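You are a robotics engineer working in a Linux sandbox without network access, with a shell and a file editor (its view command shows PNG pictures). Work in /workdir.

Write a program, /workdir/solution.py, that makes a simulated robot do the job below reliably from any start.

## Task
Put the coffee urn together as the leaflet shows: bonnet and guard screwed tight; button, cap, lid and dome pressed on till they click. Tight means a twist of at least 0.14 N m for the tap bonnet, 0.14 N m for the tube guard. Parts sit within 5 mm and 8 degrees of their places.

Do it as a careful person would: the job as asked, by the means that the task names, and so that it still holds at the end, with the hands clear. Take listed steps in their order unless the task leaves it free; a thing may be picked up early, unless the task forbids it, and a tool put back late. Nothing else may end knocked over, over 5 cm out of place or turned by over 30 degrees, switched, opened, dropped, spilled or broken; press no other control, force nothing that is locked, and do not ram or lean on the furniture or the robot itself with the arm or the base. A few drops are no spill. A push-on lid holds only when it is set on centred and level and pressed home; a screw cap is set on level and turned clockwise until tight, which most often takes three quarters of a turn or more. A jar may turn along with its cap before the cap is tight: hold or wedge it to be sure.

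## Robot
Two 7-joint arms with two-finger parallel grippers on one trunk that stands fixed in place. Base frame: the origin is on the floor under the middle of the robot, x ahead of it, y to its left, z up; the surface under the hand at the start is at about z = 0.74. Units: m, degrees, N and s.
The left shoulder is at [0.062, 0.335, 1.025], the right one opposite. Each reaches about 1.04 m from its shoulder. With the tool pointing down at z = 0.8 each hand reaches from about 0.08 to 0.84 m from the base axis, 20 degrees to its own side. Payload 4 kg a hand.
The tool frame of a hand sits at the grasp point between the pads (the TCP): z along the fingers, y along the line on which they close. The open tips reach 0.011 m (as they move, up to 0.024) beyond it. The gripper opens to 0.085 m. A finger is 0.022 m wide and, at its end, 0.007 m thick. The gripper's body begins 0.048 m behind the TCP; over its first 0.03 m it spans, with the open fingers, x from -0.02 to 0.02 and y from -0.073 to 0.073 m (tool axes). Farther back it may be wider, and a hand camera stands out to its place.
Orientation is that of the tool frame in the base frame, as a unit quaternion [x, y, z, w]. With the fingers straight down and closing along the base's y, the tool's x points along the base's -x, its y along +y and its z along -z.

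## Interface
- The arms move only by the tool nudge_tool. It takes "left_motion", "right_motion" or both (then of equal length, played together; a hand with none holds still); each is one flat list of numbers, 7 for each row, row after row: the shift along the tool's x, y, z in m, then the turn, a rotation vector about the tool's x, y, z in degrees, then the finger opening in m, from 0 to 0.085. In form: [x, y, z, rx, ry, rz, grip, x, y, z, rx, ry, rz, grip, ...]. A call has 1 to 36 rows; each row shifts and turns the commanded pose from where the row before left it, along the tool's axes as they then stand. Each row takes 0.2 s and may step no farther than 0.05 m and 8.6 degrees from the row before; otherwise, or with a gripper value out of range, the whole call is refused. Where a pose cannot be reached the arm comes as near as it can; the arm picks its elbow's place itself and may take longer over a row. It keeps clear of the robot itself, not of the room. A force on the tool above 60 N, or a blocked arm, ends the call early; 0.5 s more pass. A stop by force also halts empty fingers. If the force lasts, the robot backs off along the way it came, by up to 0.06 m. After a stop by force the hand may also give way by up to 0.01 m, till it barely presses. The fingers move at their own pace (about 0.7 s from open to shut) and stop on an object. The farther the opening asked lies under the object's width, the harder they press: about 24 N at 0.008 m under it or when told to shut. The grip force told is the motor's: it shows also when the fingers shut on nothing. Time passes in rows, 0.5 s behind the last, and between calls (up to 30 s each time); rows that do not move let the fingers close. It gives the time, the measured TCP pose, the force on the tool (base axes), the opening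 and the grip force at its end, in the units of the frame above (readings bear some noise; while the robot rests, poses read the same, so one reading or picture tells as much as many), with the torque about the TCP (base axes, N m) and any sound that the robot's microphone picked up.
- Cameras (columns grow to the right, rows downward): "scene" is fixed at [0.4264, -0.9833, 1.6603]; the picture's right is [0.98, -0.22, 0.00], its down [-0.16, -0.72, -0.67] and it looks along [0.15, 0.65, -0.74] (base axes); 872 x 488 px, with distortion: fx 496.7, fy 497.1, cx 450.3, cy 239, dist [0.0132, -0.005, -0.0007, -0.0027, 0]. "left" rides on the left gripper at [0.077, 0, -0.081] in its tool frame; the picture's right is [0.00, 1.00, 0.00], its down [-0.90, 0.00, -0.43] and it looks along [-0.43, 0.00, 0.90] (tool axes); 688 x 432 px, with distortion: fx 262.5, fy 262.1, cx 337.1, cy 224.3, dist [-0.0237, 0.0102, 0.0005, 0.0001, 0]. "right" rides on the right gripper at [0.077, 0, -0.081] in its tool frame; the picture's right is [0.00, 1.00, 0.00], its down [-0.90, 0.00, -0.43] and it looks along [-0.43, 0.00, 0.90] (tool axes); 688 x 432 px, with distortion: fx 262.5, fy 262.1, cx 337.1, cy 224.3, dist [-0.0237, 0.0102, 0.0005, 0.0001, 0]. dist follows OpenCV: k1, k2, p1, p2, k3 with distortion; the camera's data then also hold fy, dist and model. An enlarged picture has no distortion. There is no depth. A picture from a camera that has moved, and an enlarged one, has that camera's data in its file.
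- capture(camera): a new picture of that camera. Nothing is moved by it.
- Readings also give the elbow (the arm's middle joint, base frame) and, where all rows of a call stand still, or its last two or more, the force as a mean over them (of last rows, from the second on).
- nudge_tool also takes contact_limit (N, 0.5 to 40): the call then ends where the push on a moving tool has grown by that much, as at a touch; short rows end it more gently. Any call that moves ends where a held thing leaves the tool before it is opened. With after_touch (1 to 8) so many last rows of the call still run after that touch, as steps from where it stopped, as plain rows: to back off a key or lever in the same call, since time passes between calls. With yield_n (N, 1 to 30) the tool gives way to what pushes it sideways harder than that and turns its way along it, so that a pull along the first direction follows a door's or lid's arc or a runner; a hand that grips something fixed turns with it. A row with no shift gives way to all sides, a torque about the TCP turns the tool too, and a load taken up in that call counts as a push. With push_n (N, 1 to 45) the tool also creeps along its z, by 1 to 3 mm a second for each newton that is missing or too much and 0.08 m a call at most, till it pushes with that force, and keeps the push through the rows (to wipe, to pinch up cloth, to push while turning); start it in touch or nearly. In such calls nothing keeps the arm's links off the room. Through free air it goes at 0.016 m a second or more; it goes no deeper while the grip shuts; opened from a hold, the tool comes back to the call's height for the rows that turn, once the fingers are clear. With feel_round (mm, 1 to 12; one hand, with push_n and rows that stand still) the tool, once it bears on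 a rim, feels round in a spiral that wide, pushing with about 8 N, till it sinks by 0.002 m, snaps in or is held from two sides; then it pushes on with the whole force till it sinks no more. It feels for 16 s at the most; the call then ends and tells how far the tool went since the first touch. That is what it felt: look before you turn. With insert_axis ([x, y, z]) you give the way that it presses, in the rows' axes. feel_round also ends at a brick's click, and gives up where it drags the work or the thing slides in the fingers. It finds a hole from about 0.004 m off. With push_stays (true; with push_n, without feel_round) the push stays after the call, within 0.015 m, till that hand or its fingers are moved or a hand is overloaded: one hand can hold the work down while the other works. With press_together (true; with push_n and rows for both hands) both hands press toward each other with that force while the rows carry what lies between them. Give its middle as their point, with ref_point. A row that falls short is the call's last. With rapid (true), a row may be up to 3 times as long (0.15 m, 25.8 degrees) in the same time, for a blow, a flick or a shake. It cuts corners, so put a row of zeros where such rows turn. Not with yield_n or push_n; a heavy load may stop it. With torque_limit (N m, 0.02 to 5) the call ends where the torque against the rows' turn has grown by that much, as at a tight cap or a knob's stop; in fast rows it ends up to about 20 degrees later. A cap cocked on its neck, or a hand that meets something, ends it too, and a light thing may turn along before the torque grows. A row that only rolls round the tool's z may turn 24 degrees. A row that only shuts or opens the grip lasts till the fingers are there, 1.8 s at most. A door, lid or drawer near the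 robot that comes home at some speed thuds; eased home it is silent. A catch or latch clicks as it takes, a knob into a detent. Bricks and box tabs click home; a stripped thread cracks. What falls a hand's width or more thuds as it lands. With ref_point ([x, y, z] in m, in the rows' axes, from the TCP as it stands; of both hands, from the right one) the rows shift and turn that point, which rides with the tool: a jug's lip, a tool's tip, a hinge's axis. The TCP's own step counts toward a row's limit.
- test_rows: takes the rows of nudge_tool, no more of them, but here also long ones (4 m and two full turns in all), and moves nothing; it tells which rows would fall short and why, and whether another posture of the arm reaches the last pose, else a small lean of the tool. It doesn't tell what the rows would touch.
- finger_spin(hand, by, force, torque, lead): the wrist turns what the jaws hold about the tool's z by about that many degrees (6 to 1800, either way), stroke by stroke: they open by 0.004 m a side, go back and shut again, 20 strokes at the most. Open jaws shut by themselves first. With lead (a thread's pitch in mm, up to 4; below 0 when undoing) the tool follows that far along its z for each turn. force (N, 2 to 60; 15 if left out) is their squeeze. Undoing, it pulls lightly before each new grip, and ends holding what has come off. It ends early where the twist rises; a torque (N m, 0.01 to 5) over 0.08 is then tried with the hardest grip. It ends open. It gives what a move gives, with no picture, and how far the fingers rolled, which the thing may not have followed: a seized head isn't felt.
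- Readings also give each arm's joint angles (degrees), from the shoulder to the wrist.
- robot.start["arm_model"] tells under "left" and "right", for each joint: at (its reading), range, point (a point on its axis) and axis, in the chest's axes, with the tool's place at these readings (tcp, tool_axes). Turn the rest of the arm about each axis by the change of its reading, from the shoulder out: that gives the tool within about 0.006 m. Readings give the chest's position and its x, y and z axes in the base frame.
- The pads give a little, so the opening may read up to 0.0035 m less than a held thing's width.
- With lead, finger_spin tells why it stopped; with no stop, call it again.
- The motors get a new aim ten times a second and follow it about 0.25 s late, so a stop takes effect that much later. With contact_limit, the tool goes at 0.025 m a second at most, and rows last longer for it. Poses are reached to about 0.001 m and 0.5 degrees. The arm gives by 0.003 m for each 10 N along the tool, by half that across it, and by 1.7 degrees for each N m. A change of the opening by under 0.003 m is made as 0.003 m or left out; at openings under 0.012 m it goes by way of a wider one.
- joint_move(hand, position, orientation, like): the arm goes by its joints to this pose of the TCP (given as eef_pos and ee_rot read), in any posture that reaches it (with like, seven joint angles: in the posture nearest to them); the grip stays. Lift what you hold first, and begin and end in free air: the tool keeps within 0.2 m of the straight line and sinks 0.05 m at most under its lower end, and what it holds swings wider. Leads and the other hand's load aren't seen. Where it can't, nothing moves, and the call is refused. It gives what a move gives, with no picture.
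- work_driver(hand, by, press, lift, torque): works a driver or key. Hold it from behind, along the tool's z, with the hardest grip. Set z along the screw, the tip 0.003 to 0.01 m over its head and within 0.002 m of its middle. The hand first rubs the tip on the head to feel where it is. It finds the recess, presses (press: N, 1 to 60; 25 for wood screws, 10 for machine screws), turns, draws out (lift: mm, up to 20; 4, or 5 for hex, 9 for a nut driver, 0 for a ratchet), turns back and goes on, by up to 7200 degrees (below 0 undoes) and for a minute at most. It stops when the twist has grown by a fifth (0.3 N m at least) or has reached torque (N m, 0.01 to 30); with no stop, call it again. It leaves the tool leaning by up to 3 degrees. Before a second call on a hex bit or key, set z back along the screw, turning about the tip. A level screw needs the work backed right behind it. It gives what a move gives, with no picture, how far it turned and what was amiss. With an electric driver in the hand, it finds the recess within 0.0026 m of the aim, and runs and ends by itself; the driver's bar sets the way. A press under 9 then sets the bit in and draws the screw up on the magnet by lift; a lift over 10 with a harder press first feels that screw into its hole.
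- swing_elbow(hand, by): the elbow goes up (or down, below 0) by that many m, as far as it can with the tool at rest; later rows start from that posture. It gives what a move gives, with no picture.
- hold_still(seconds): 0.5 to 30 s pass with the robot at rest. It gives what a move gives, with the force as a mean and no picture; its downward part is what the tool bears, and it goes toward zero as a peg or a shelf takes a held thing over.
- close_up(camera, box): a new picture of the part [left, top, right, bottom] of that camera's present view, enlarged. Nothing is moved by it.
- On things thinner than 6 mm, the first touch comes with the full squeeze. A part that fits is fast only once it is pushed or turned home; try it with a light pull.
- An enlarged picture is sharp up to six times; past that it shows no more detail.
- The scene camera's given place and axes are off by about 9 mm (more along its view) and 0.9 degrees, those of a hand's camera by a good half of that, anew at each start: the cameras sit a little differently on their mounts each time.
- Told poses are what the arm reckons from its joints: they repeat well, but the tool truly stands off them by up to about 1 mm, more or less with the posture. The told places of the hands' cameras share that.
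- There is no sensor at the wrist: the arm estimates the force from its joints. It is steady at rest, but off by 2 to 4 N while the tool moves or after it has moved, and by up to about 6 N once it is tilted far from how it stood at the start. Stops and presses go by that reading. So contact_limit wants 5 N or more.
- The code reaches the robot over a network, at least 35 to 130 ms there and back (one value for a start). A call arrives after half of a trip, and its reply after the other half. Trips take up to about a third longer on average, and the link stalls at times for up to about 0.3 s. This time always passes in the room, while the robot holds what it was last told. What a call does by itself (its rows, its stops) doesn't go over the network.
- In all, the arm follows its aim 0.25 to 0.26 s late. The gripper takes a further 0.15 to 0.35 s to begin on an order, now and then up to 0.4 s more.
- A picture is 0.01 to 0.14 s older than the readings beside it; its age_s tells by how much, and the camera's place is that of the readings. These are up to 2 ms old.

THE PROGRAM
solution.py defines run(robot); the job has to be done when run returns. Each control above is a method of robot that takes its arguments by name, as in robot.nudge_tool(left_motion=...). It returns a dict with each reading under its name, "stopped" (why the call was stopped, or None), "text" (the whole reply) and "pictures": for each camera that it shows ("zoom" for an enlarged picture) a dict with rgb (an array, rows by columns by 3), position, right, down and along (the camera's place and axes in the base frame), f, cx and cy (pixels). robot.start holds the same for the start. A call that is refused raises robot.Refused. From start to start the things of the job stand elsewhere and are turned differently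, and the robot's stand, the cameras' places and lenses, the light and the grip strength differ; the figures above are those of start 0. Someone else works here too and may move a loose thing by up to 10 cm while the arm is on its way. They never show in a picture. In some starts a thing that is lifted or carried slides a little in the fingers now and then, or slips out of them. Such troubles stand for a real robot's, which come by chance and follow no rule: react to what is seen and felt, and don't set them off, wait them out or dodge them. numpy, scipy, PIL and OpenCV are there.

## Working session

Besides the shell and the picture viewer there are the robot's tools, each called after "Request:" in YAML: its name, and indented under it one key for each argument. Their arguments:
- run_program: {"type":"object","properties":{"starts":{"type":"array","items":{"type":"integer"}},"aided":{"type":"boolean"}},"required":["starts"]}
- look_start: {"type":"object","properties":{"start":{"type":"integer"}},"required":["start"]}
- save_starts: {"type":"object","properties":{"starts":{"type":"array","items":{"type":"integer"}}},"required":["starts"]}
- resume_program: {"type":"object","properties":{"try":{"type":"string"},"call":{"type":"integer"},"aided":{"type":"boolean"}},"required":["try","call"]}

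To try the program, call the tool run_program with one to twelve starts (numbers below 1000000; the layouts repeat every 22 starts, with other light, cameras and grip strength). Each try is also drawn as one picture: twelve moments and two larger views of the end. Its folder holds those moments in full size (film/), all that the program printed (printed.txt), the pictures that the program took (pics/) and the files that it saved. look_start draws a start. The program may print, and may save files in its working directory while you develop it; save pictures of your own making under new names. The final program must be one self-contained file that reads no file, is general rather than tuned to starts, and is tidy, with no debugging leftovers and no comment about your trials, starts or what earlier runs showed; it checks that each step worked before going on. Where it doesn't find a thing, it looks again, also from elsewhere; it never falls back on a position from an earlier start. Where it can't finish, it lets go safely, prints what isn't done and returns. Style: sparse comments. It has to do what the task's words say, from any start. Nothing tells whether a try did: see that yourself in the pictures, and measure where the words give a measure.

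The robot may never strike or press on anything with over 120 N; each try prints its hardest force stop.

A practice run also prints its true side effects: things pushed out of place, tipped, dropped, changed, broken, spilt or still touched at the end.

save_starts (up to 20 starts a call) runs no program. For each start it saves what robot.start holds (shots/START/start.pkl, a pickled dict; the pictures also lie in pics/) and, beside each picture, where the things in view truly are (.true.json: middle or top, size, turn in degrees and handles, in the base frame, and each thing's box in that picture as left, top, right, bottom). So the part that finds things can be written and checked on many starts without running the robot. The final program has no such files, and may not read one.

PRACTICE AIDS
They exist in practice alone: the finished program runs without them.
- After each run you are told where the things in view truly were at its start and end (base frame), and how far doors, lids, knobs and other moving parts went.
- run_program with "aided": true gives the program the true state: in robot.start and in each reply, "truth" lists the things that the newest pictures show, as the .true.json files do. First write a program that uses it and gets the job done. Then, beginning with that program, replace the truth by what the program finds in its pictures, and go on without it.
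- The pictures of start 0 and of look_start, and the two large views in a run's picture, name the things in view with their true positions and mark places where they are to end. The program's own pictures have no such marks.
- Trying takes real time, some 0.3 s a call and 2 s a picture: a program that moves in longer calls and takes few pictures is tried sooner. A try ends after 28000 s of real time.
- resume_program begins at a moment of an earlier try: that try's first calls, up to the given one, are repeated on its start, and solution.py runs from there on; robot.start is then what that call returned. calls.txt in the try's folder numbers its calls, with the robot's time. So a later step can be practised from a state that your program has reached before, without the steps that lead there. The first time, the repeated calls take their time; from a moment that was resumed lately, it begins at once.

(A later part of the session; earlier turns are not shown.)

```bash
cd /workdir; cat src/c_vision.py
```

```text
# ---------------------------------------------------------------- vision

# Centre and spread of log(R/G), log(B/G) and log(G), each relative to the table's.
COLOURS = {
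    'table': [(0, 0, -0.2), (0.05, 0.07, 0.9)],
    'steel': [(0.18, 0.14, 0.2), (0.055, 0.15, 0.9)],
    'black': [(0.16, 0.14, -1.7), (0.14, 0.22, 1.0)],
    'red': [(1.2, 0.05, -0.7), (0.55, 0.25, 1.2)],
    'orange': [(0.58, -0.8, -0.1), (0.09, 0.45, 0.8)],
    'gold': [(0.36, -1.1, -0.4), (0.1, 0.6, 1.3)],
    'wood': [(0.37, -0.22, -0.2), (0.08, 0.14, 0.8)],
    'blue': [(-0.03, 0.2, 0), (0.07, 0.08, 0.7)],
}
SHADE = {name: index for index, name in enumerate(COLOURS)}


def widened(values, cells):
    return cv2.dilate(np.float32(values), np.ones((2 * int(cells + 0.5) + 1,) * 2, np.uint8))


class View:
    """A picture from a hand's camera, or the prospect of one when rgb is None."""

    def __init__(self, arm, lens, position, axes, opening, rgb=None):
        self.arm, self.rgb, self.told = arm, rgb, (lens['position'], lens['axes'])
        self.f, self.middle, self.size = lens['f'], np.array([lens['cx'], lens['cy']]) - 0.5, lens['size']
        self.remount()
        self.open = np.zeros(self.size[::-1], np.uint8)
        self.open[4:-4, 4:-4] = 1
        margin = 1.2 * MM if arm.calibrated else 7 * MM
        for low, high in hand_boxes(opening)[:14]:
            self.cover(position + grid(*zip(low - margin, high + margin)) @ axes.T)

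    def remount(self):
        position, axes = self.told
        self.eye, self.axes = position + axes @ self.arm.mount[:3], axes @ turn(self.arm.mount[3:])

    def project(self, points):
        seen = (points - self.eye) @ self.axes
        return self.f * seen[..., :2] / np.maximum(seen[..., 2:], 0.005) + self.middle

    def cover(self, points):
        corners = np.int32(np.clip(self.project(points), -20000, 20000))
        cv2.fillConvexPoly(self.open, cv2.convexHull(corners), 0)

    def pixels(self, points):
        spots = np.clip(self.project(points) + 0.5, 0, np.array(self.size) - 1).astype(np.int32)
        return spots[..., 1], spots[..., 0]

    def scale(self, point):
        """Metres per pixel."""
        return max((point - self.eye) @ self.axes[:, 2], 0.03) / self.f

    @cached_property
    def shades(self):
        """For each of the colours, how well each pixel matches it."""
        light = np.log(cv2.GaussianBlur(self.rgb.astype(np.float32), (0, 0), 0.7) + 4)
        hue = np.dstack([light[..., 0] - light[..., 1], light[..., 2] - light[..., 1], light[..., 1]])
        green = (hue[..., 0] < -0.05) & (hue[..., 1] < -0.1) & (hue[..., 2] > 4)
        hue -= np.median(hue[green], 0) if green.mean() > 0.02 else np.float32([-0.14, -0.23, 5])
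        misfit = [np.maximum.reduce([np.abs(channel - m) / s for channel, m, s in zip(cv2.split(hue), *colour)])
                  for colour in COLOURS.values()]
        return np.exp(-2 * np.maximum(np.array(misfit) - 0.8, 0) ** 2).astype(np.float16)

    @cached_property
    def slopes(self):
        lab = cv2.cvtColor(self.rgb.astype(np.float32) / 255, cv2.COLOR_RGB2Lab) * np.float32([1, 1.5, 1.5])
        lab = cv2.GaussianBlur(lab, (0, 0), 0.9)
        return cv2.Sobel(lab, -1, 1, 0) / 8, cv2.Sobel(lab, -1, 0, 1) / 8

    @cached_property
    def grain(self):
        """The direction of edges, as doubled angles, whatever their strength."""
        x, y = self.slopes
        xx, xy, yy = (x * x).sum(2), (x * y).sum(2), (y * y).sum(2)
        return cv2.GaussianBlur(np.dstack([xx - yy, 2 * xy]) / (xx + yy + 2)[..., None], (0, 0), 1.3)

    def outline(self, things, others=(), spacing=5):
        """The visible edge points of things, their image normals, and the share that is visible."""
        step = spacing * self.scale(things[0].centre)
        points, tangents = [], []
        for thing in things:
            p, t = thing.outline(self.eye, step)
            keep = np.ones(len(p), bool)
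            for other in things:
                if other is not thing:
                    keep &= ~other.hides(p + unit(self.eye - p) * MM, self.eye)
            points.append(p[keep])
            tangents.append(t[keep])
        points, tangents = np.vstack(points), np.vstack(tangents)
        keep = self.open[self.pixels(points)] > 0
        sight = unit(things[0].centre - self.eye)
        for other in others:
            if norm(np.cross(other.centre - self.eye, sight)) < other.extent + things[0].extent:
                keep &= ~other.hides(points + unit(self.eye - points) * MM, self.eye)
        points, tangents = points[keep], tangents[keep]
        along = unit(self.project(points + tangents * 1e-4) - self.project(points))
        return points, along[:, ::-1] * [1, -1], keep.mean()

    def edges(self, spots, normals, window):
        """The offset to the likeliest edge along each normal, in pixels, and its weight."""
        steps = np.arange(-window - 0.5, window + 0.6, 0.5)
        line = np.float32(spots[:, None] + normals[:, None] * steps[:, None])
        x, y = (cv2.remap(s, line, None, cv2.INTER_CUBIC, borderMode=cv2.BORDER_REPLICATE) for s in self.slopes)
        nx, ny = normals[:, None, :1], normals[:, None, 1:]
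        across, along = norm(x * nx + y * ny), norm(x * ny - y * nx)[:, 1:-1]
        before, peak, after = across[:, :-2], across[:, 1:-1], across[:, 2:]
        merit = (peak > before) * (peak >= after) * (peak > 2 * along) * (peak > 0.6) * peak / (peak + 3)
        best = np.arange(len(spots)), (merit * np.exp(-(steps[1:-1] / window) ** 2)).argmax(1)
        before, peak, after = before[best], peak[best], after[best]
        offset = steps[1:-1][best[1]] + 0.25 * (before - after) / np.minimum(before - 2 * peak + after, -1e-9)
        return np.where(merit[best] > 0, offset, 0), (merit[best] > 0) * peak / (peak + 1.5)

    def agreement(self, spots, normals):
        """For each placing of an outline, how well it lies on edges of the right direction."""
        nx, ny = normals.T
        grain = cv2.remap(self.grain, np.float32(spots), None, cv2.INTER_LINEAR)
        return np.float32((grain[..., 0] * (nx * nx - ny * ny) + grain[..., 1] * 2 * nx * ny).mean(1))

    def likely_shifts(self, points, normals, reach, count):
        """Image shifts, within reach, that lay an outline on the edges; and how well."""
        radius = max(2, int(reach / self.scale(points.mean(0))))
        steps = np.arange(-radius, radius + 1, 1 + radius // 35)
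        shifts, thin = grid(steps, steps), slice(None, None, 1 + len(points) // 200)
        score = self.agreement(self.project(points[thin]) + shifts[:, None], normals[thin])
        peaks = np.flatnonzero(score == widened(score.reshape(len(steps), -1), 2).ravel())
        return shifts[peaks[np.argsort(-score[peaks])[:count]]], score.max()

    def pull(self, points, normals):
        """How far each point's image moves along its normal per metre that the point moves."""
        seen = (points - self.eye) @ self.axes
        inward = -(normals * seen[:, :2]).sum(1) / seen[:, 2]
        return np.c_[normals, inward] @ self.axes.T * self.f / seen[:, 2:]


def robust_solve(slopes, offsets, weights, drift, tolerance):
    """A step, in units of each unknown's prior spread, that outliers do not sway."""
    step, w = np.zeros(len(drift)), weights
    for _ in range(6):
        step = np.linalg.solve(slopes.T @ (slopes * w[:, None]) + np.eye(len(drift)), slopes.T @ (offsets * w) - drift)
        w = weights / (1 + ((offsets - slopes @ step) / tolerance) ** 2)
    return step


def play(sideways, upward, spin=0.0):
    """The freedom of a thing that keeps its lean."""
    return np.diag([sideways, sideways, upward, 0, 0, spin])[[0, 1, 2, 5]]


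def fit(view, things, freedom, others=(), reach=0.0, pivot=None):
    """Copies of things, moved together onto the picture's edges, and the quality of that fit.

    Each row of freedom is a shift and a turn about the pivot, as large as its expected spread.
    """
    freedom, pivot = np.array(freedom, float), things[0].centre if pivot is None else pivot
    points, normals, _ = view.outline(things, others)
    if len(points) < 12:
        return things, 0.0
    size = view.scale(things[0].centre)
    tolerance = 0.5 + 0.15 * MM / size

    def moved(amount):
        motion = amount @ freedom
        return [thing.turned(pivot, motion[3:], motion[:3]) for thing in things]

    def slopes(p, n):
        pull = view.pull(p, n)
        return np.c_[pull, np.cross(p - pivot, pull)] @ freedom.T

    starts = [np.zeros(len(freedom))]
    for shift in view.likely_shifts(points, normals, reach, 3)[0] if reach else ():
        weights = np.full(len(points), 20 / len(points))
        starts.append(robust_solve(slopes(points, normals), normals @ shift, weights, starts[0], 10))
    best = things, 0.0
    for amount in starts:
        for window in (5, 4, 3, 2, 2):
            p, n, _ = view.outline(moved(amount), others)
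            if len(p) < max(12, len(points) / 3):
                break
            offsets, weights = view.edges(view.project(p), n, window)
            quality = (weights * np.exp(-(offsets / (1.5 * tolerance)) ** 2)).mean()
            weights = weights * 20 / len(p) / tolerance ** 2
            amount = amount + robust_solve(slopes(p, n), offsets, weights, amount, tolerance)
        else:
            if quality > best[1] + 0.01:
                best = moved(amount), quality
    return best


def support(view, thing, quality, others):
    """A fit's quality, weighed by how much of an outline it has to show for it."""
    return (quality - 0.2) * np.sqrt(len(view.outline([thing], others)[0]))


def best_fit(view, guesses, freedom, others, reach, pivot=None):
    """The best fit that any of the ten likeliest guesses at one thing leads to."""
    def promise(guess):
        points, normals, _ = view.outline([guess], others)
        return view.likely_shifts(points, normals, reach, 1)[1] if len(points) > 11 else -1

    fits = [fit(view, [guess], freedom, others, reach, pivot) for guess in sorted(guesses, key=promise)[-10:]]
    return max(((thing, quality) for (thing,), quality in fits), key=lambda result: support(view, *result, others))


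def calibrate(arms, views, things):
    """Adjusts the cameras' mounts and the things' places so that all views agree."""
    spread = np.r_[np.tile([4 * MM] * 3 + [0.008] * 3, len(arms)), [10 * MM] * 2 * len(things)]
    drift = np.zeros(len(spread))
    for window in (None, None, 3, 2.5, 2, 2):
        slopes, offsets, weights = [], [], []
        for view, (index, thing) in product(views, enumerate(things)):
            if not view.open[view.pixels(thing.centre)]:
                continue
            points, normals, share = view.outline([thing], spacing=3)
            if share < 0.7 or len(points) < 12:
                continue
            if window:
                offset, weight = view.edges(view.project(points), normals, window)
            else:
                reach = 0.005 if drift.any() else 0.013
                offset, weight = normals @ view.likely_shifts(points, normals, reach, 1)[0][0], np.ones(len(points))
            pull, slope = view.pull(points, normals), np.zeros((len(points), len(spread)))
            camera, own = 6 * arms.index(view.arm), 6 * len(arms) + 2 * index
            slope[:, camera:camera + 3] = -pull @ view.axes
            slope[:, camera + 3:camera + 6] = -np.cross(points - view.eye, pull) @ view.axes
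            slope[:, own:own + 2] = pull[:, :2]
            slopes.append(slope * spread)
            offsets.append(offset)
            weights.append(weight * 12 / len(points))
        if not slopes:
            raise Setback('the parts are not to be seen')
        step = robust_solve(np.vstack(slopes), np.concatenate(offsets), np.concatenate(weights), drift,
                            0.6 if window else 1.5)
        drift += step
        change = step * spread
        for arm, motion in zip(arms, change[:6 * len(arms)].reshape(-1, 6)):
            arm.mount, arm.calibrated = arm.mount + motion, True
        for thing, motion in zip(things, change[6 * len(arms):].reshape(-1, 2)):
            thing.base = thing.base + np.r_[motion, 0]
        for view in views:
            view.remount()


def colour_match(views, points, colour):
    """The mean match to a colour of each set of points, over the views that show them."""
    total, count = 0, 3.0
    for view in views:
        rows, columns = view.pixels(points)
        shown = view.open[rows, columns]
        total = total + (view.shades[SHADE[colour], rows, columns] * shown).sum(-1, dtype=np.float32)
        count = count + shown.sum(-1)
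    return total / count


def likeness(view, shape, axis, bases):
    """How much the picture looks like the shape, alone on the table, at each base; and if it is in view."""
    axes = axes_along(axis)
    toward = unit(view.eye - bases - axis * shape.height / 2)
    points, normals = (v @ axes.T for v in shape.surface(90))
    facing = toward @ normals.T
    weight = np.maximum(facing, 0)
    if shape.colour == 'steel':
        weight *= np.where(2 * facing * normals[:, 2] > toward[:, 2:], 1, 0.15)  # else it mirrors the table
    rows, columns = view.pixels(bases[:, None] + points)
    shown = weight * view.open[rows, columns]
    inside = (shown * view.shades[SHADE[shape.colour], rows, columns]).sum(1) / (shown.sum(1) + 1e-6)
    visible = shown.sum(1) > 0.7 * weight.sum(1)
    points, normals = (v @ axes.T for v in shape.halo(2 * MM + 1.5 * view.scale(bases.mean(0))))
    rows, columns = view.pixels(bases[:, None] + points)
    shown = np.exp(-(toward @ normals.T / 0.25) ** 2) * view.open[rows, columns]
    around = np.maximum(view.shades[0, rows, columns], 0.4 * (1 - view.shades[SHADE[shape.colour], rows, columns]))
    return inside * ((shown * around).sum(1) / (shown.sum(1) + 1e-6)) ** 2, visible


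def edge_match(views, thing, slack, reach=0.0):
    """How well a thing's outline meets the edges in views that agree within slack, and its best place within reach."""
    step = 1.2 * MM + reach / 25
    steps = np.arange(-int((reach + slack) / step), int((reach + slack) / step) + 1) * step
    shifts, loose, exact, count = grid(steps, steps, [0]), 0, 0, 0.5
    for view in views:
        if view.open[view.pixels(thing.centre)] or thing.shape is BODY:
            points, normals, share = view.outline([thing], spacing=3)
            if share > (0.2 if thing.shape is BODY else 0.6) and len(points) > 11:
                thin = slice(None, None, 1 + len(points) // 150)
                score = view.agreement(view.project(points[thin] + shifts[:, None]), normals[thin])
                loose += np.maximum(widened(score.reshape(len(steps), -1), slack / step).ravel(), 0)
                exact, count = exact + score, count + 1
    if count < 1:
        return 0.0, thing
    best = np.argmax((loose + 0.4 * exact) * (norm(shifts) <= reach))
    return loose[best] / count, Thing(thing.shape, thing.base + shifts[best], thing.axis)


def scan(views, part, area, slack, known):
    """The best guesses at where a part stands or lies in an area, as (score, thing)."""
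    shape, leans = part.shape, part.likely_leans
    step = np.clip(shape.radius / 5, 3 * MM, 6 * MM)
    xs, ys = np.arange(area[0], area[1], step), np.arange(area[2], area[3], step)
    cells = grid(xs, ys, [TABLE])
    anchor = shape.surface(60)[0][:, 2].mean()

    def spread(values, by):
        return widened(values.reshape(len(xs), -1), by / step).ravel()

    vacant = np.all([thing.distance(cells + UP * 6 * MM) > shape.radius / 2 for thing in known], 0)
    guesses = []
    for lean in leans:
        centres = cells + UP * (shape.rest(lean) + anchor * np.cos(np.radians(lean)))
        trust = 0.5 ** sum(norm((cells - place)[:, :2]) < 0.04 for place in part.missed_at[1:][-4:])
        if lean == 0 and not part.stands:
            holder = cells[:, None] + heading(np.arange(0, 360, 90.0)) * 0.016 + UP * HOLDER.height
            centres, trust = centres + UP * 0.005, trust * (0.5 + 3 * colour_match(views, holder, 'wood'))
        hint = spread(colour_match(views, centres[:, None], shape.colour), slack + shape.radius / 2) * vacant
        seeds = np.argsort(-hint)[:min(4000, (hint > 0.08).sum())]
        for yaw in range(0, 360, 15 if shape.height > 0.04 else 30) if 0 < lean < 180 else (0,):
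            axis = leaning(yaw, lean)
            bases, total, count = centres - axis * anchor, 0, np.full(len(cells), 0.7)
            for view in views:
                some = seeds[view.open[view.pixels(centres[seeds])] > 0]
                if len(some):
                    score, shown = np.zeros(len(cells)), np.zeros(len(cells), bool)
                    score[some], shown[some] = likeness(view, shape, axis, bases[some])
                    total = total + (0.7 * spread(score * shown, slack) + 0.3 * score) * shown
                    count += shown
            score = total / count * trust
            for _ in range(4 if 0 < lean < 180 else 12):
                best = score.argmax()
                guesses.append((score[best], Thing(shape, bases[best], axis)))
                score[norm(cells - cells[best]) < shape.radius + 0.015] = 0
    guesses = sorted(guesses, key=lambda guess: -guess[0])[:8 + 8 * len(leans)]
    reach = 0.6 * shape.radius
    guesses = [(score, *edge_match(views, thing, slack, reach)) for score, thing in guesses if score > 0.05]
    return sorted(((score * match, thing) for score, match, thing in guesses), key=lambda guess: -guess[0])


def find_table(views):
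    """The table's top as (near, far, right, left)."""
    xs, ys = np.arange(0.2, 1.3, 0.005), np.arange(-1.1, 0.9, 0.005)
    cells = np.c_[grid(xs, ys), np.full(len(xs) * len(ys), TABLE)]
    green = np.uint8(colour_match(views, cells[:, None], 'table') > 0.2).reshape(len(xs), -1)
    _, labels, sizes, _ = cv2.connectedComponentsWithStats(cv2.morphologyEx(green, cv2.MORPH_OPEN, np.ones((7, 7))))
    if len(sizes) < 2:
        raise Setback('the table is not in view')
    top = cells[labels.ravel() == 1 + sizes[1:, cv2.CC_STAT_AREA].argmax()]
    return np.percentile(top[:, :2], [0.5, 99.5], axis=0).T.ravel()


def find_urn(views, area, inside):
    """The urn's foot, from its black base, the colour inside it and its rim."""
    feet = grid(np.arange(area[0] + 0.06, area[1] - 0.06, 0.005), np.arange(area[2], area[3], 0.005), [TABLE])
    ring = heading(np.arange(0, 360, 15.0))
    dark = (colour_match(views, feet[:, None] + ring[::3] * 0.065 + UP * 0.02, 'black')
            * colour_match(views, feet[:, None] + ring[::3] * 0.055 + UP * 0.205, inside))
    keep = np.argsort(-dark)[:3000]
    feet, score, count = feet[keep], 0, 20.0
    for view in views:
        rim = feet[:, None] + ring * 0.07 + UP * 0.205
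        along = unit(view.project(rim + np.cross(UP, ring) * 1e-4) - view.project(rim))
        rows, columns = view.pixels(rim)
        grain, shown = cv2.GaussianBlur(view.grain, (0, 0), 4)[rows, columns], view.open[rows, columns]
        match = grain[..., 0] * (along[..., 1] ** 2 - along[..., 0] ** 2) - grain[..., 1] * 2 * along.prod(-1)
        score, count = score + (match * shown).sum(1), count + shown.sum(1)
    score = score / count * np.sqrt(dark[keep])
    if score.max() < 0.08:
        raise Setback('the urn is not to be seen')
    return edge_match(views, Thing(BODY, feet[score.argmax()]), 0.004, 0.025)[1].base


def tap_bearing(views, foot, tops):
    """The bearing of the tap, from the handles, the pipe and the topmost thing at each site on the pipe."""
    yaws = np.arange(0.0, 360)
    ahead, side = heading(yaws)[:, None], heading(yaws + 90)[:, None]
    pad = grid([-0.013, 0, 0.013], [-0.097, -0.085, 0.085, 0.097])
    score = colour_match(views, foot + ahead * pad[:, :1] + side * pad[:, 1:] + UP * 0.168, 'black')
    score += colour_match(views, foot + ahead * np.linspace(0.13, 0.18, 8)[:, None] + UP * 0.087, 'steel')
    for site, top in tops.items():
        ring = heading(np.arange(0, 360, 60.0)) * 0.005 + UP * (top.base[2] - TABLE + top.shape.height - 0.006)
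        score += colour_match(views, foot + ahead * SITES[site] + ring, top.shape.colour)

    def edges(out):
        things = [Thing(top.shape, foot + out * SITES[site] + UP * (top.base[2] - TABLE)) for site, top in tops.items()]
        things.append(Thing(PIPE, foot + out * 0.07 + UP * 0.087, out))
        return sum(edge_match(views, thing, 0.009)[0] for thing in things)

    return yaws[(score * np.repeat([edges(out) for out in heading(yaws[::4] + 1.5)], 4)).argmax()]


def find_leaflet(views, area):
    """The leaflet, from the notch that its foot makes in what the views show of the table."""
    xs, ys, reach = np.arange(*area[:2], 0.004), np.arange(*area[2:], 0.004), np.arange(-62, 63) * 0.004
    cells, best = grid(xs, ys, [TABLE]), (0.5, None)
    bare = np.max([(view.shades[SHADE['table']] * view.open)[view.pixels(cells)] for view in views], 0)
    for yaw in range(-40, 41, 2):
        ahead, side, _ = (grid(reach, reach, [0]) @ turn(UP * np.radians(yaw))).T
        outside = np.maximum(0.004 - ahead, np.abs(side) - Leaflet.WIDTH / 2)
        kernel = (np.sign(outside) * (np.abs(outside) < 0.02) * (ahead < 0.06)).reshape(len(reach), -1)
        score = cv2.filter2D(np.float32(bare).reshape(len(xs), -1), -1, kernel / (kernel > 0).sum(),
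                             borderType=cv2.BORDER_CONSTANT).ravel() * (cells[:, 0] < area[1] - 0.15)
        if score.max() > best[0]:
            best = score.max(), Leaflet(cells[score.argmax()], yaw)
    if best[1] is None:
        raise Setback('the leaflet is not to be seen')
    return best[1]
```

```bash
cd /workdir; cat src/d_arm.py src/e_plan.py
```

```text
# ---------------------------------------------------------------- the arms

class Arm:
    """One arm with its camera. pose is measured and aim is commanded; load is a held part in the tool frame."""

    def __init__(self, robot, side):
        self.robot, self.side, self.sign = robot, side, 1 if side == 'left' else -1
        self.shoulder = np.array([0.062, 0.335 * self.sign, 1.025])
        self.park = np.array([0.43, 0.375 * self.sign - 0.045, 1.12, 0, 0])
        self.mount, self.calibrated = np.zeros(6), False
        self.opening, self.part, self.load, self.clicked = 0.085, None, None, False
        self.read(robot.start)
        self.aim, self.aim_axes = self.pose, self.axes
        self.lens = self.lens_of(robot.capture(camera=side)['pictures'][side])
        self.lens.update(position=(self.lens['position'] - self.position) @ self.axes,
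                         axes=self.axes.T @ self.lens['axes'])

    def call(self, control, **arguments):
        try:
            reply = getattr(self.robot, control)(**arguments)
        except self.robot.Refused as refusal:
            raise Setback(f'the {self.side} arm refuses a move ({refusal})') from refusal
        self.read(reply)
        self.clicked |= re.search(r'heard:.*(snap|click)', reply['text']) is not None
        return reply

    def read(self, reply):
        self.position, self.force, self.torque, self.elbow, self.width, self.joints = (
            np.array(reply[f'{self.side}_{name}'])
            for name in ('eef_pos', 'wrist_force', 'torque', 'elbow', 'gripper_width', 'joint angles'))
        self.axes = Rotation.from_quat(reply[f'{self.side}_ee_rot']).as_matrix()
        wound = bearing(self.position - self.shoulder) - self.sign * self.joints[6]
        yaw = wound + wrap(bearing(self.axes[:, 1]) + 90 - wound)
        self.pose = np.r_[self.position, yaw, np.degrees(np.arctan2(self.axes[2, 0], -self.axes[2, 2]))]

    def high_elbow(self, wrists):
        span, along = norm(wrists - self.shoulder)[..., None], unit(wrists - self.shoulder)
        out = np.minimum((span ** 2 + UPPER_ARM ** 2 - FOREARM ** 2) / (2 * span), UPPER_ARM)
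        return self.shoulder + along * out + unit(UP - along * along[..., 2:]) * np.sqrt(UPPER_ARM ** 2 - out ** 2)

    def strain(self, poses):
        """How near each pose is to the arm's limits: up to 0 is easy, 1 is at the limit."""
        _, side, along = np.moveaxis(frames(poses), -1, 0)
        wrists = poses[..., :3] - along * WRIST
        forearm, azimuth = unit(wrists - self.high_elbow(wrists)), bearing(wrists - self.shoulder)
        hinge = unit(np.cross(along, forearm))
        bend = np.degrees(np.arccos((forearm * along).sum(-1)))
        twist = np.degrees(np.arctan2((np.cross(side, hinge) * along).sum(-1), (side * hinge).sum(-1)))
        twist = poses[..., 3] - azimuth + wrap(twist - poses[..., 3] + azimuth)
        span, out = norm(wrists - self.shoulder), norm((wrists - self.shoulder)[..., :2])
        return np.maximum.reduce([(span - 0.66) / 0.058, (0.37 - out) / 0.1, (bend - 95) / 13, (45 - bend) / 25,
                                  (np.abs(twist) - 110) / 40, (np.abs(azimuth) - 60) / 30])

    def follow(self, poses, **options):
        """Moves the aim through the poses; tells whether nothing stopped it."""
        for first in range(0, len(poses), 36):
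            path = np.vstack([self.aim, poses[first:first + 36]])
            axes = np.concatenate([[self.aim_axes], frames(path[1:])])
            shifts = np.einsum('ni,nij->nj', np.diff(path[:, :3], axis=0), axes[:-1])
            turns = Rotation.from_matrix(axes[:-1].transpose(0, 2, 1) @ axes[1:]).as_rotvec(degrees=True)
            rows = np.c_[shifts, turns, np.full(len(shifts), self.opening)].ravel().tolist()
            stopped = self.call('nudge_tool', **{f'{self.side}_motion': rows}, **options)['stopped']
            if stopped and 'contact_limit' not in options:
                self.aim, self.aim_axes = self.pose, self.axes
                return False
            if stopped:
                path = np.vstack([np.linspace(a, b, 20) for a, b in zip(path, path[1:])])
                path = path[[norm((path - self.pose) * [1, 1, 1, 0.003, 0.003]).argmin()]]
            self.aim, self.aim_axes = path[-1], frames(path[-1])
            if stopped:
                return False
        return True

    def go(self, pose, step=0.02, **options):
        return self.follow(between(self.aim, pose, step, 7), **options)

    def reaim(self):
        """In free air the tool stands at its aim, so a gap between them is an error of bookkeeping."""
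        if norm(self.aim[:3] - self.position) > 2 * MM or np.abs(self.aim_axes - self.axes).max() > 0.012:
            self.aim, self.aim_axes = self.pose, self.axes

    def settle(self, pose, within=0.4 * MM):
        """Goes exactly to a pose close by. The arm ignores tiny steps, so each trim comes with a hop."""
        point = self.load.base if self.load else UP * FINGERTIP
        if norm(pose - self.aim) > 1e-6:
            self.follow(np.vstack([between(self.aim, shifted(pose, UP * GAP), 0.012, 7), pose]))
        for _ in range(4):
            miss = pose[:3] + frames(pose) @ point - self.position - self.axes @ point
            if norm(miss * [1, 1, 0.4]) < within:
                return
            if norm(self.force) > 15:
                break
            self.aim = shifted(self.aim, -miss * (0.6 if norm(miss) < 1.2 * MM else 1))
            self.follow(np.vstack([between(self.aim, shifted(pose, UP * GAP), 0.012, 7), pose]))
        if norm(miss) > 2 * MM:
            raise Setback(f'the {self.side} hand falls short of its place')

    def rise(self, by, step=0.012, **options):
        return self.go(shifted(self.aim, UP * by), step, **options)

    def sink(self, by, step=0.002, force=6):
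        """Feels its way down; tells whether it got there untouched."""
        return by <= 0 or self.rise(-by, step, contact_limit=force)

    def grip(self, opening):
        self.opening = float(np.clip(opening, 0, 0.085))
        self.call('nudge_tool', **{f'{self.side}_motion': [0] * 6 + [self.opening]})

    def lift_elbow(self):
        sag = float(self.high_elbow(self.position - self.axes[:, 2] * WRIST)[2] - self.elbow[2])
        if sag > 0.015:
            with suppress(Setback):
                self.call('swing_elbow', hand=self.side, by=min(sag + 0.02, 0.3))

    def untangle(self):
        """With the second joint bent backward, the first works against its stop; high up, this swaps them round."""
        if self.joints[1] < 0 and self.position[2] > TABLE + 0.3:
            like = np.r_[wrap(self.joints[:3] * [1, -1, 1] + [180, 0, 180]), self.joints[3:]]
            with suppress(Setback):
                self.call('joint_move', hand=self.side, position=self.position.tolist(), like=like.tolist(),
                          orientation=Rotation.from_matrix(self.axes).as_quat().tolist())
                self.aim, self.aim_axes = self.pose, self.axes

    @property
    def holding(self):
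        return self.width > self.opening + 2 * MM

    def hold(self, thing):
        self.load = Thing(thing.shape, (thing.base - self.position) @ self.axes, thing.axis @ self.axes)

    def carried(self, pose=None):
        position, axes = (self.position, self.axes) if pose is None else (pose[:3], frames(pose))
        return Thing(self.load.shape, position + axes @ self.load.base, axes @ self.load.axis)

    def placing(self, place, yaws):
        """The poses, one for each yaw, that bring the load to a thing's place."""
        yaws, pitch = np.atleast_1d(yaws), np.degrees(np.arctan2(self.load.axis[0], -self.load.axis[2]))
        poses = np.c_[np.zeros((len(yaws), 3)), yaws, wrap(pitch - stance(place, yaws))]
        poses[:, :3] = place.base - frames(poses) @ self.load.base
        return poses

    @staticmethod
    def lens_of(picture):
        axes = Rotation.from_matrix(np.array([picture[k] for k in ('right', 'down', 'along')]).T).as_matrix()
        return dict(position=np.array(picture['position']), axes=axes, size=picture['rgb'].shape[1::-1],
                    f=picture['f'], cx=picture['cx'], cy=picture['cy'])

    def prospect(self, pose):
        axes = frames(pose)
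        lens = dict(self.lens, position=pose[:3] + axes @ self.lens['position'], axes=axes @ self.lens['axes'])
        return View(self, lens, pose[:3], axes, self.width)

    def vantages(self, target, yaws, distance):
        """Poses from which the camera looks at the target from this far away."""
        poses = grid([0], [0], [0], yaws, [10, 25, 40])
        poses[:, :3] = target - frames(poses) @ (self.lens['position'] + distance * unit(np.array([-0.2, 0, 1])))
        return poses

    def bearings(self, thing):
        """The hand's yaws that suit a grip on the thing."""
        azimuth = bearing(thing.centre - self.shoulder)
        along = wrap(bearing(thing.axis) + np.array([0, 180]) - azimuth)
        return azimuth + (along if thing.lies else np.arange(-150, 151, 15))

    def photograph(self, things=(), margin=0.012):
        """A picture, enlarged to the things if there are any."""
        middle = half = size = np.array(self.lens['size']) / 2
        if things:
            view = self.prospect(self.pose)
            spots = view.project(np.vstack([thing.hull() for thing in things]))
            need = np.ptp(spots, axis=0) / 2 + margin / view.scale(things[0].centre)
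            half = size * np.clip((need / size).max(), 1 / 6, 1)
            middle = np.clip((spots.min(0) + spots.max(0)) / 2, half, 2 * size - half)
        box = np.clip(np.r_[middle - half, middle + half], 0, np.tile(2 * size, 2))
        picture = self.robot.close_up(camera=self.side, box=box.tolist())['pictures']['zoom']
        return View(self, self.lens_of(picture), self.position, self.axes, self.width, picture['rgb'])


# ---------------------------------------------------------------- planning

class Bench:
    """What is known of the table and the things on it, and the moves that this leaves open."""

    def __init__(self, robot):
        self.arms, self.parts = [Arm(robot, 'left'), Arm(robot, 'right')], parts_list()
        self.area = np.array([0.3, 1.0, -0.7, 0.48])
        self.foot = self.yaw = self.leaflet = self.holder = None
        self.mounts, self.trim = {name: Thing(shape, UP * TABLE) for name, shape in MOUNTS.items()}, []
        self.random = np.random.default_rng(1)

    def site(self, name, height=TABLE):
        return np.r_[(self.foot + heading(self.yaw) * SITES[name])[:2], height]

    def berth(self, part, height):
        return Thing(part.shape, self.site(part.site, height))

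    def set_urn(self, foot, yaw):
        self.foot, self.yaw = np.r_[foot[:2], TABLE], yaw
        ahead = heading(yaw)
        self.mounts = {name: Thing(shape, self.site(name)) for name, shape in MOUNTS.items()}
        self.trim = [Thing(PIPE, self.foot + ahead * 0.07 + UP * 0.087, ahead),
                     *(Thing(HANDLE, self.foot + heading(yaw + side) * 0.08) for side in (-90, 90))]
        for part in self.parts:
            if part.fitted:
                part.base, part.axis = self.site(part.site, part.base[2]), UP

    def stack(self, site):
        return [self.mounts[site]] + [part for part in self.parts if part.fitted and part.site == site]

    def solids(self, *without):
        things = [*self.mounts.values(), *self.trim] if self.foot is not None else []
        things += [self.holder] * (self.holder is not None) + [part for part in self.parts if part.base is not None]
        return [thing for thing in things if not any(thing is other for other in without)]

    def inset(self, points):
        """How far inside the table's edges each point lies."""
        x, y = points[..., 0], points[..., 1]
        return np.minimum.reduce([x - self.area[0], self.area[1] - x, y - self.area[2], self.area[3] - y])

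    def clearance(self, arm, poses, opening, load=None, without=None, caution=1.0):
        """For each pose, the gap that the hand and its load keep to everything else."""
        own = hand_points(round(float(opening), 3))
        margin = np.interp(-own[:, 2], [0, 0.06, 0.17], [0, 0.005, 0.015]) * caution
        if load:
            skin = load.base + load.shape.surface(200)[0] @ axes_along(load.axis).T
            own, margin = np.vstack([own, skin]), np.r_[margin, np.zeros(len(skin))]
        points = (np.float32(poses[:, None, :3]) + np.float32(own) @ np.float32(frames(poses)).mT).reshape(-1, 3)
        x, y, z = points.T.copy()
        gaps = np.minimum.reduce([0.6 * (z - TABLE), self.area[1] - x, self.area[3] - y])
        other = self.arms[arm is self.arms[0]]
        for thing in filter(None, [*self.solids(without), self.leaflet,
                                   Thing(PARKED_HAND, other.park[:3] - UP * 0.03)]):
            (cx, cy, cz), reach = thing.centre.tolist(), float(thing.extent) + 0.04
            near = np.flatnonzero((np.abs(x - cx) < reach) & (np.abs(y - cy) < reach) & (z < cz + reach))
            gaps[near] = np.minimum(gaps[near], thing.distance(points[near]))
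        return np.minimum((gaps.reshape(len(poses), len(own)) - margin).min(1), 0.04)

    def headroom(self, arm, poses):
        """The clearance in transit, which also keeps a load over the table and off the open urn."""
        gaps = self.clearance(arm, poses, max(arm.opening, arm.width), arm.load)
        if arm.load:
            centres = poses[:, :3] + frames(poses) @ arm.load.centre
            gaps = np.minimum(gaps, self.inset(centres) + 0.02)
            if arm.part.site != 'well':
                gaps = np.minimum(gaps, norm((centres - self.foot)[:, :2]) - 0.07)
        return gaps

    def route(self, arm, goal):
        """Waypoints to the goal: the shortest free way through a random map of poses."""
        ends = np.array([arm.pose, goal])
        room, strain = self.headroom(arm, ends), max(1, arm.strain(ends).max() + 0.1)

        def free(poses):
            away = norm(poses[:, None, :3] - ends[:, :3])
            need = np.minimum((room - 0.0015 - 0.2 * np.abs(room) + 0.2 * np.maximum(away - 0.02, 0)).min(1), 0.023)
            return (arm.strain(poses) < strain) & (self.headroom(arm, poses) > need)

        if free(between(*ends, 0.012, 5)).all():
            return [goal]
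        for count in (200, 600):
            nodes = ends[0] + self.random.uniform(0, 1, (count, 1)) * (ends[1] - ends[0])
            nodes += self.random.normal(0, 1, nodes.shape) * [0.09, 0.09, 0, 30, 12] * (count / 200) ** 0.4
            nodes[:, 2] = self.random.uniform(TABLE + 0.1, TABLE + 0.42, count)
            nodes = np.vstack([*(shifted(ends, UP * h) for h in (0.03, 0.06, 0.1, 0.16, 0.24)), nodes])
            nodes = np.vstack([ends, nodes[(np.abs(nodes[:, 4]) < 65) & free(nodes)]])
            apart = nodes[:, None] - nodes
            lengths, checked = np.hypot(norm(apart[..., :3]), norm(apart[..., 3:]) / 250) + 0.02, set()
            for _ in range(count * 2):
                total, before = dijkstra(lengths, indices=1, return_predecessors=True)
                if np.isinf(total[0]):
                    break
                path = [0]
                while path[-1] != 1:
                    path.append(before[path[-1]])
                for a, b in set(zip(path, path[1:])) - checked:
                    if not free(between(nodes[a], nodes[b], 0.012, 5)).all():
                        lengths[a, b] = lengths[b, a] = 0
                        break
                    checked.add((a, b))
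                else:
                    return nodes[path[1:]]
        raise Setback(f'the {arm.side} hand finds no free way')

    def descents(self, arm, poses, rise, opening, **options):
        """The cost of coming down on each pose from this far above; infinite where that fails."""
        rise = np.broadcast_to(rise, len(poses))[:, None] * [0, 0, 1, 0, 0]
        strain = np.maximum(arm.strain(poses), arm.strain(poses + rise))
        gaps = np.where((strain < 1) & (poses[:, 4] > -52) & (poses[:, 4] < 64), 0.04, 0)
        for share in (0, 0.3, 0.65, 1):
            ok = gaps > 1.2 * MM
            gaps[ok] = np.minimum(gaps[ok], self.clearance(arm, (poses + rise * share)[ok], opening, **options))
        twist = poses[:, 3] - bearing(poses[:, :3] - arm.shoulder)
        cost = (np.where(poses[:, 4] > 0, poses[:, 4] / 35, poses[:, 4] / 25) ** 2 + (twist / 170) ** 2
                + 1.5 * np.maximum(strain, 0) ** 2 + 2 * np.exp(-gaps / 0.004)
                + (np.maximum(-arm.sign * poses[:, 1] - 0.05, 0) / 0.12) ** 2)
        return np.where(gaps > 1.2 * MM, cost, np.inf)

    def grasps(self, arm, part, thing, rise=None):
        """For each pitch of the part in the hand, the best (cost, pose) to grip it in the thing's place."""
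        poses = grid([0], [0], [0], arm.bearings(thing), np.arange(-50, 61, 10))
        pitches = wrap(poses[:, 4] + np.round(stance(thing, poses[:, 3]), -1))
        poses = part.gripping(thing, poses)
        rise = self.hover_height(thing, poses) if rise is None else rise
        costs = self.descents(arm, poses, rise, part.width + 0.012, without=part) + 3 * (np.abs(pitches) > 90)
        costs += self.random.uniform(0, 0.4 * max(part.setbacks - 1, 0), len(costs))  # vary what keeps failing
        order = np.argsort(-costs)
        return {int(pitches[i]): (costs[i], poses[i]) for i in order if np.isfinite(costs[i])}

    def odd_grasp(self, part):
        """The best (arm, pose, opening) to grip the part at any angle and place, with thin margins; or None."""
        best = np.inf, None
        for arm, spare in product(self.arms, (0.010, 0.018)):
            yaws, tilts, shares = self.random.uniform([-150, -50, 0.15], [150, 60, 0.85], (1200, 3)).T
            poses = np.c_[np.zeros((len(yaws), 3)), bearing(part.centre - arm.shoulder) + yaws, tilts]
            poses = pinching(part.base + np.outer(shares, part.axis) * part.shape.height, poses)
            costs = self.descents(arm, poses, self.hover_height(part, poses), part.width + spare, caution=0.35)
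            costs += 2 * np.abs(shares - 0.5) + np.abs(frames(poses)[..., 1] @ part.axis)
            best = min(best, (costs.min(), (arm, poses[costs.argmin()], part.width + spare)), key=lambda o: o[0])
        return best[1]

    @staticmethod
    def hover_height(thing, poses):
        tips = poses[..., 2] - FINGERTIP * np.cos(np.radians(poses[..., 4]))
        return np.maximum(thing.hull()[:, 2].max() + 0.025 - tips, 0.04)

    def free_spots(self, part):
        """Places on the table, handy for the arms, with room for the part."""
        cells = grid(np.arange(*self.area[:2], 0.02), np.arange(*self.area[2:], 0.02), [TABLE + 0.01])
        room = self.inset(cells) - 0.02
        for thing in self.solids(part):
            room = np.minimum(room, norm((cells - thing.centre)[:, :2]) - thing.shape.radius
                              - thing.lies * thing.shape.height / 2)
        room = np.minimum(room, self.leaflet.distance(cells)) - max(part.shape.radius, part.shape.height / 3)
        spans = np.array([norm((cells - arm.shoulder)[:, :2]) for arm in self.arms])
        merit = np.minimum(room, 0.06) * 4 - np.abs(spans - 0.48).min(0) - 0.2 * spans.max(0)
        merit[room < 0.015] = -np.inf
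        found = []
        while len(found) < 5 and np.isfinite(merit.max()):
            found.append(cells[merit.argmax()] - UP * 0.01)
            merit[norm(cells - found[-1]) < 0.1] = -np.inf
        return found

    def rests(self, part, lying):
        """Ways for the part to stand, or also to lie, at the free spots."""
        poses = [(0, 0)] * part.stands + list(product(range(0, 360, 45), part.leans[1:2])) * bool(lying)
        return [resting(part.shape, spot, *pose) for spot in self.free_spots(part) for pose in poses]

    def plan(self, part):
        """The first carry of the cheapest way to the urn: arm, grip pose, the place to set down and its pose."""
        places = [part, self.berth(part, part.release)]
        rises = [None, part.clear + 0.015 - part.release]
        options = []
        for relay in (False, True):
            places += self.rests(part, part.lean > 45) if relay else []
            options += [{(arm, pitch): option for arm in self.arms
                         for pitch, option in self.grasps(arm, part, place, (rises + [None])[min(i, 2)]).items()}
                        for i, place in enumerate(places) if i >= len(options)]
            costs, carries = np.zeros((len(places),) * 2), {}
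            for (i, here), (j, there) in product(enumerate(options), repeat=2):
                common = [key for key in here if key in there]
                if common and i != j:
                    key = carries[i, j] = min(common, key=lambda k: here[k][0] + there[k][0])
                    costs[i, j] = 2 + here[key][0] + there[key][0] * (1.5 + there[key][0] if j == 1 else 1)
            total, before = dijkstra(costs.T, indices=1, return_predecessors=True)
            if total[0] < (np.inf if relay else 6):
                stop, key = before[0], carries[0, before[0]]
                return key[0], options[0][key][1], places[stop] if stop > 1 else None, options[stop][key][1]
        raise Cramped(f'no hand can bring the {part.name} to the urn')

    def lay_by(self, arm):
        """The easiest place on the table for the load as it is held, and the pose for it."""
        options = []
        for place in self.rests(arm.part, True):
            poses = arm.placing(place, arm.bearings(place))
            costs = self.descents(arm, poses, 0.04, arm.part.width + 0.010) + 3 * place.lies
            options.append((costs.min(), place, poses[costs.argmin()]))
        cost, place, pose = min(options, key=lambda option: option[0], default=(np.inf, None, None))
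        if np.isinf(cost):
            raise Setback(f'there is no room to put the {arm.part.name} down')
        return place, pose

    def approach(self, arm, yaw):
        """The best pose, near this yaw, for the load to hang over its site."""
        part, twists = arm.part, np.arange(-90, 91, 7.5)
        poses, rise = arm.placing(self.berth(part, part.release), yaw + twists), part.clear + 0.015 - part.release
        costs = self.descents(arm, poses, rise, part.width + 0.010) + np.abs(twists) / 400
        if np.isinf(costs.min()):
            raise Setback(f'the hand has no room to fit the {part.name}')
        return shifted(poses[costs.argmin()], UP * rise)

    def lowest(self, arm, part, yaw):
        """How low the load can be brought at its site with room left for the hand."""
        for height in np.arange(part.seat, part.release, 0.004):
            pose = arm.placing(self.berth(part, height), yaw)
            if self.clearance(arm, pose, part.width + 0.010)[0] > GAP:
                return height
        return part.release

    def sweep(self, part, start, end, tilt):
        """Poses that grip a part on its thread, from one yaw to another."""
        yaws = np.linspace(start, end, int(abs(end - start) / 7.51) + 2)
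        return part.gripping(self.berth(part, part.seat + GAP), grid([0], [0], [0], yaws, [tilt]))

    def stroke(self, part):
        """The arm, first yaw, last yaw and tilt of the best clockwise stroke for screwing a part."""
        best = 0, None
        for arm, tilt in product(self.arms, range(0, 50, 5)):
            azimuth = bearing(self.site(part.site) - arm.shoulder)
            poses = self.sweep(part, azimuth + 142.5, azimuth - 142.5, tilt)
            costs = self.descents(arm, poses, 0.03, part.width + 0.012, without=part)
            for run in np.split(np.arange(len(poses)), np.flatnonzero(np.isinf(costs))):
                run = run[np.isfinite(costs[run])]
                if len(run) > 26:
                    run = run[np.convolve(costs[run], np.ones(26), 'valid').argmin():][:26]
                merit = len(run) / (1 + costs[run].mean()) if len(run) > 4 else 0
                if merit > best[0]:
                    best = merit, (arm, *poses[run[[0, -1]], 3], tilt)
        if not best[0]:
            raise Setback(f'no hand has room to turn the {part.name}')
        return best[1]

    def leeway(self):
        """The shortest of the strokes that the screwed parts allow."""
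        try:
            return min(start - end for _, start, end, _ in (self.stroke(p) for p in self.parts if p.finish == 'screw'))
        except Setback:
            return 0

    def handier_place(self):
        """A small shift and turn of the urn that leaves more room for screwing."""
        foot, yaw, best = self.foot, self.yaw, (self.leeway(), None)
        loose = np.vstack([thing.hull() for thing in self.solids(*self.mounts.values(), *self.trim)])
        for arm, pull, swing in product(self.arms, (0.015, 0.03), (0, -10, 10, -20, 20)):
            pull = unit((arm.shoulder - foot) * [1, 1, 0]) * pull
            self.set_urn(foot + pull, yaw + swing)
            if min(mount.distance(loose).min() for mount in self.mounts.values()) > 0.012:
                merit = min(self.leeway(), 90) - norm(pull) * 300 - abs(swing) / 2
                best = max(best, (merit, (pull, swing)), key=lambda option: option[0])
        self.set_urn(foot, yaw)
        if best[1] is None:
            raise Setback('there is no handier place for the urn')
        return best[1]

    def viewpoint(self, arm, things, poses, costs):
        """Of the poses, the free one that shows most of the things for its cost."""
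        free = (arm.strain(poses) < 1) & (self.headroom(arm, poses) > 0.006)
        best, others = (-np.inf, None), self.solids(*things)
        for index in np.flatnonzero(free)[np.argsort(costs[free])]:
            if 1 - costs[index] > best[0]:
                load = [arm.carried(poses[index])] if arm.load else []
                share = arm.prospect(poses[index]).outline(things, others + load, 3)[2]
                best = max(best, (share - costs[index], poses[index]), key=lambda option: option[0])
        if best[1] is None:
            raise Setback(f'the {arm.side} hand finds no place to look from')
        return best[1]
```

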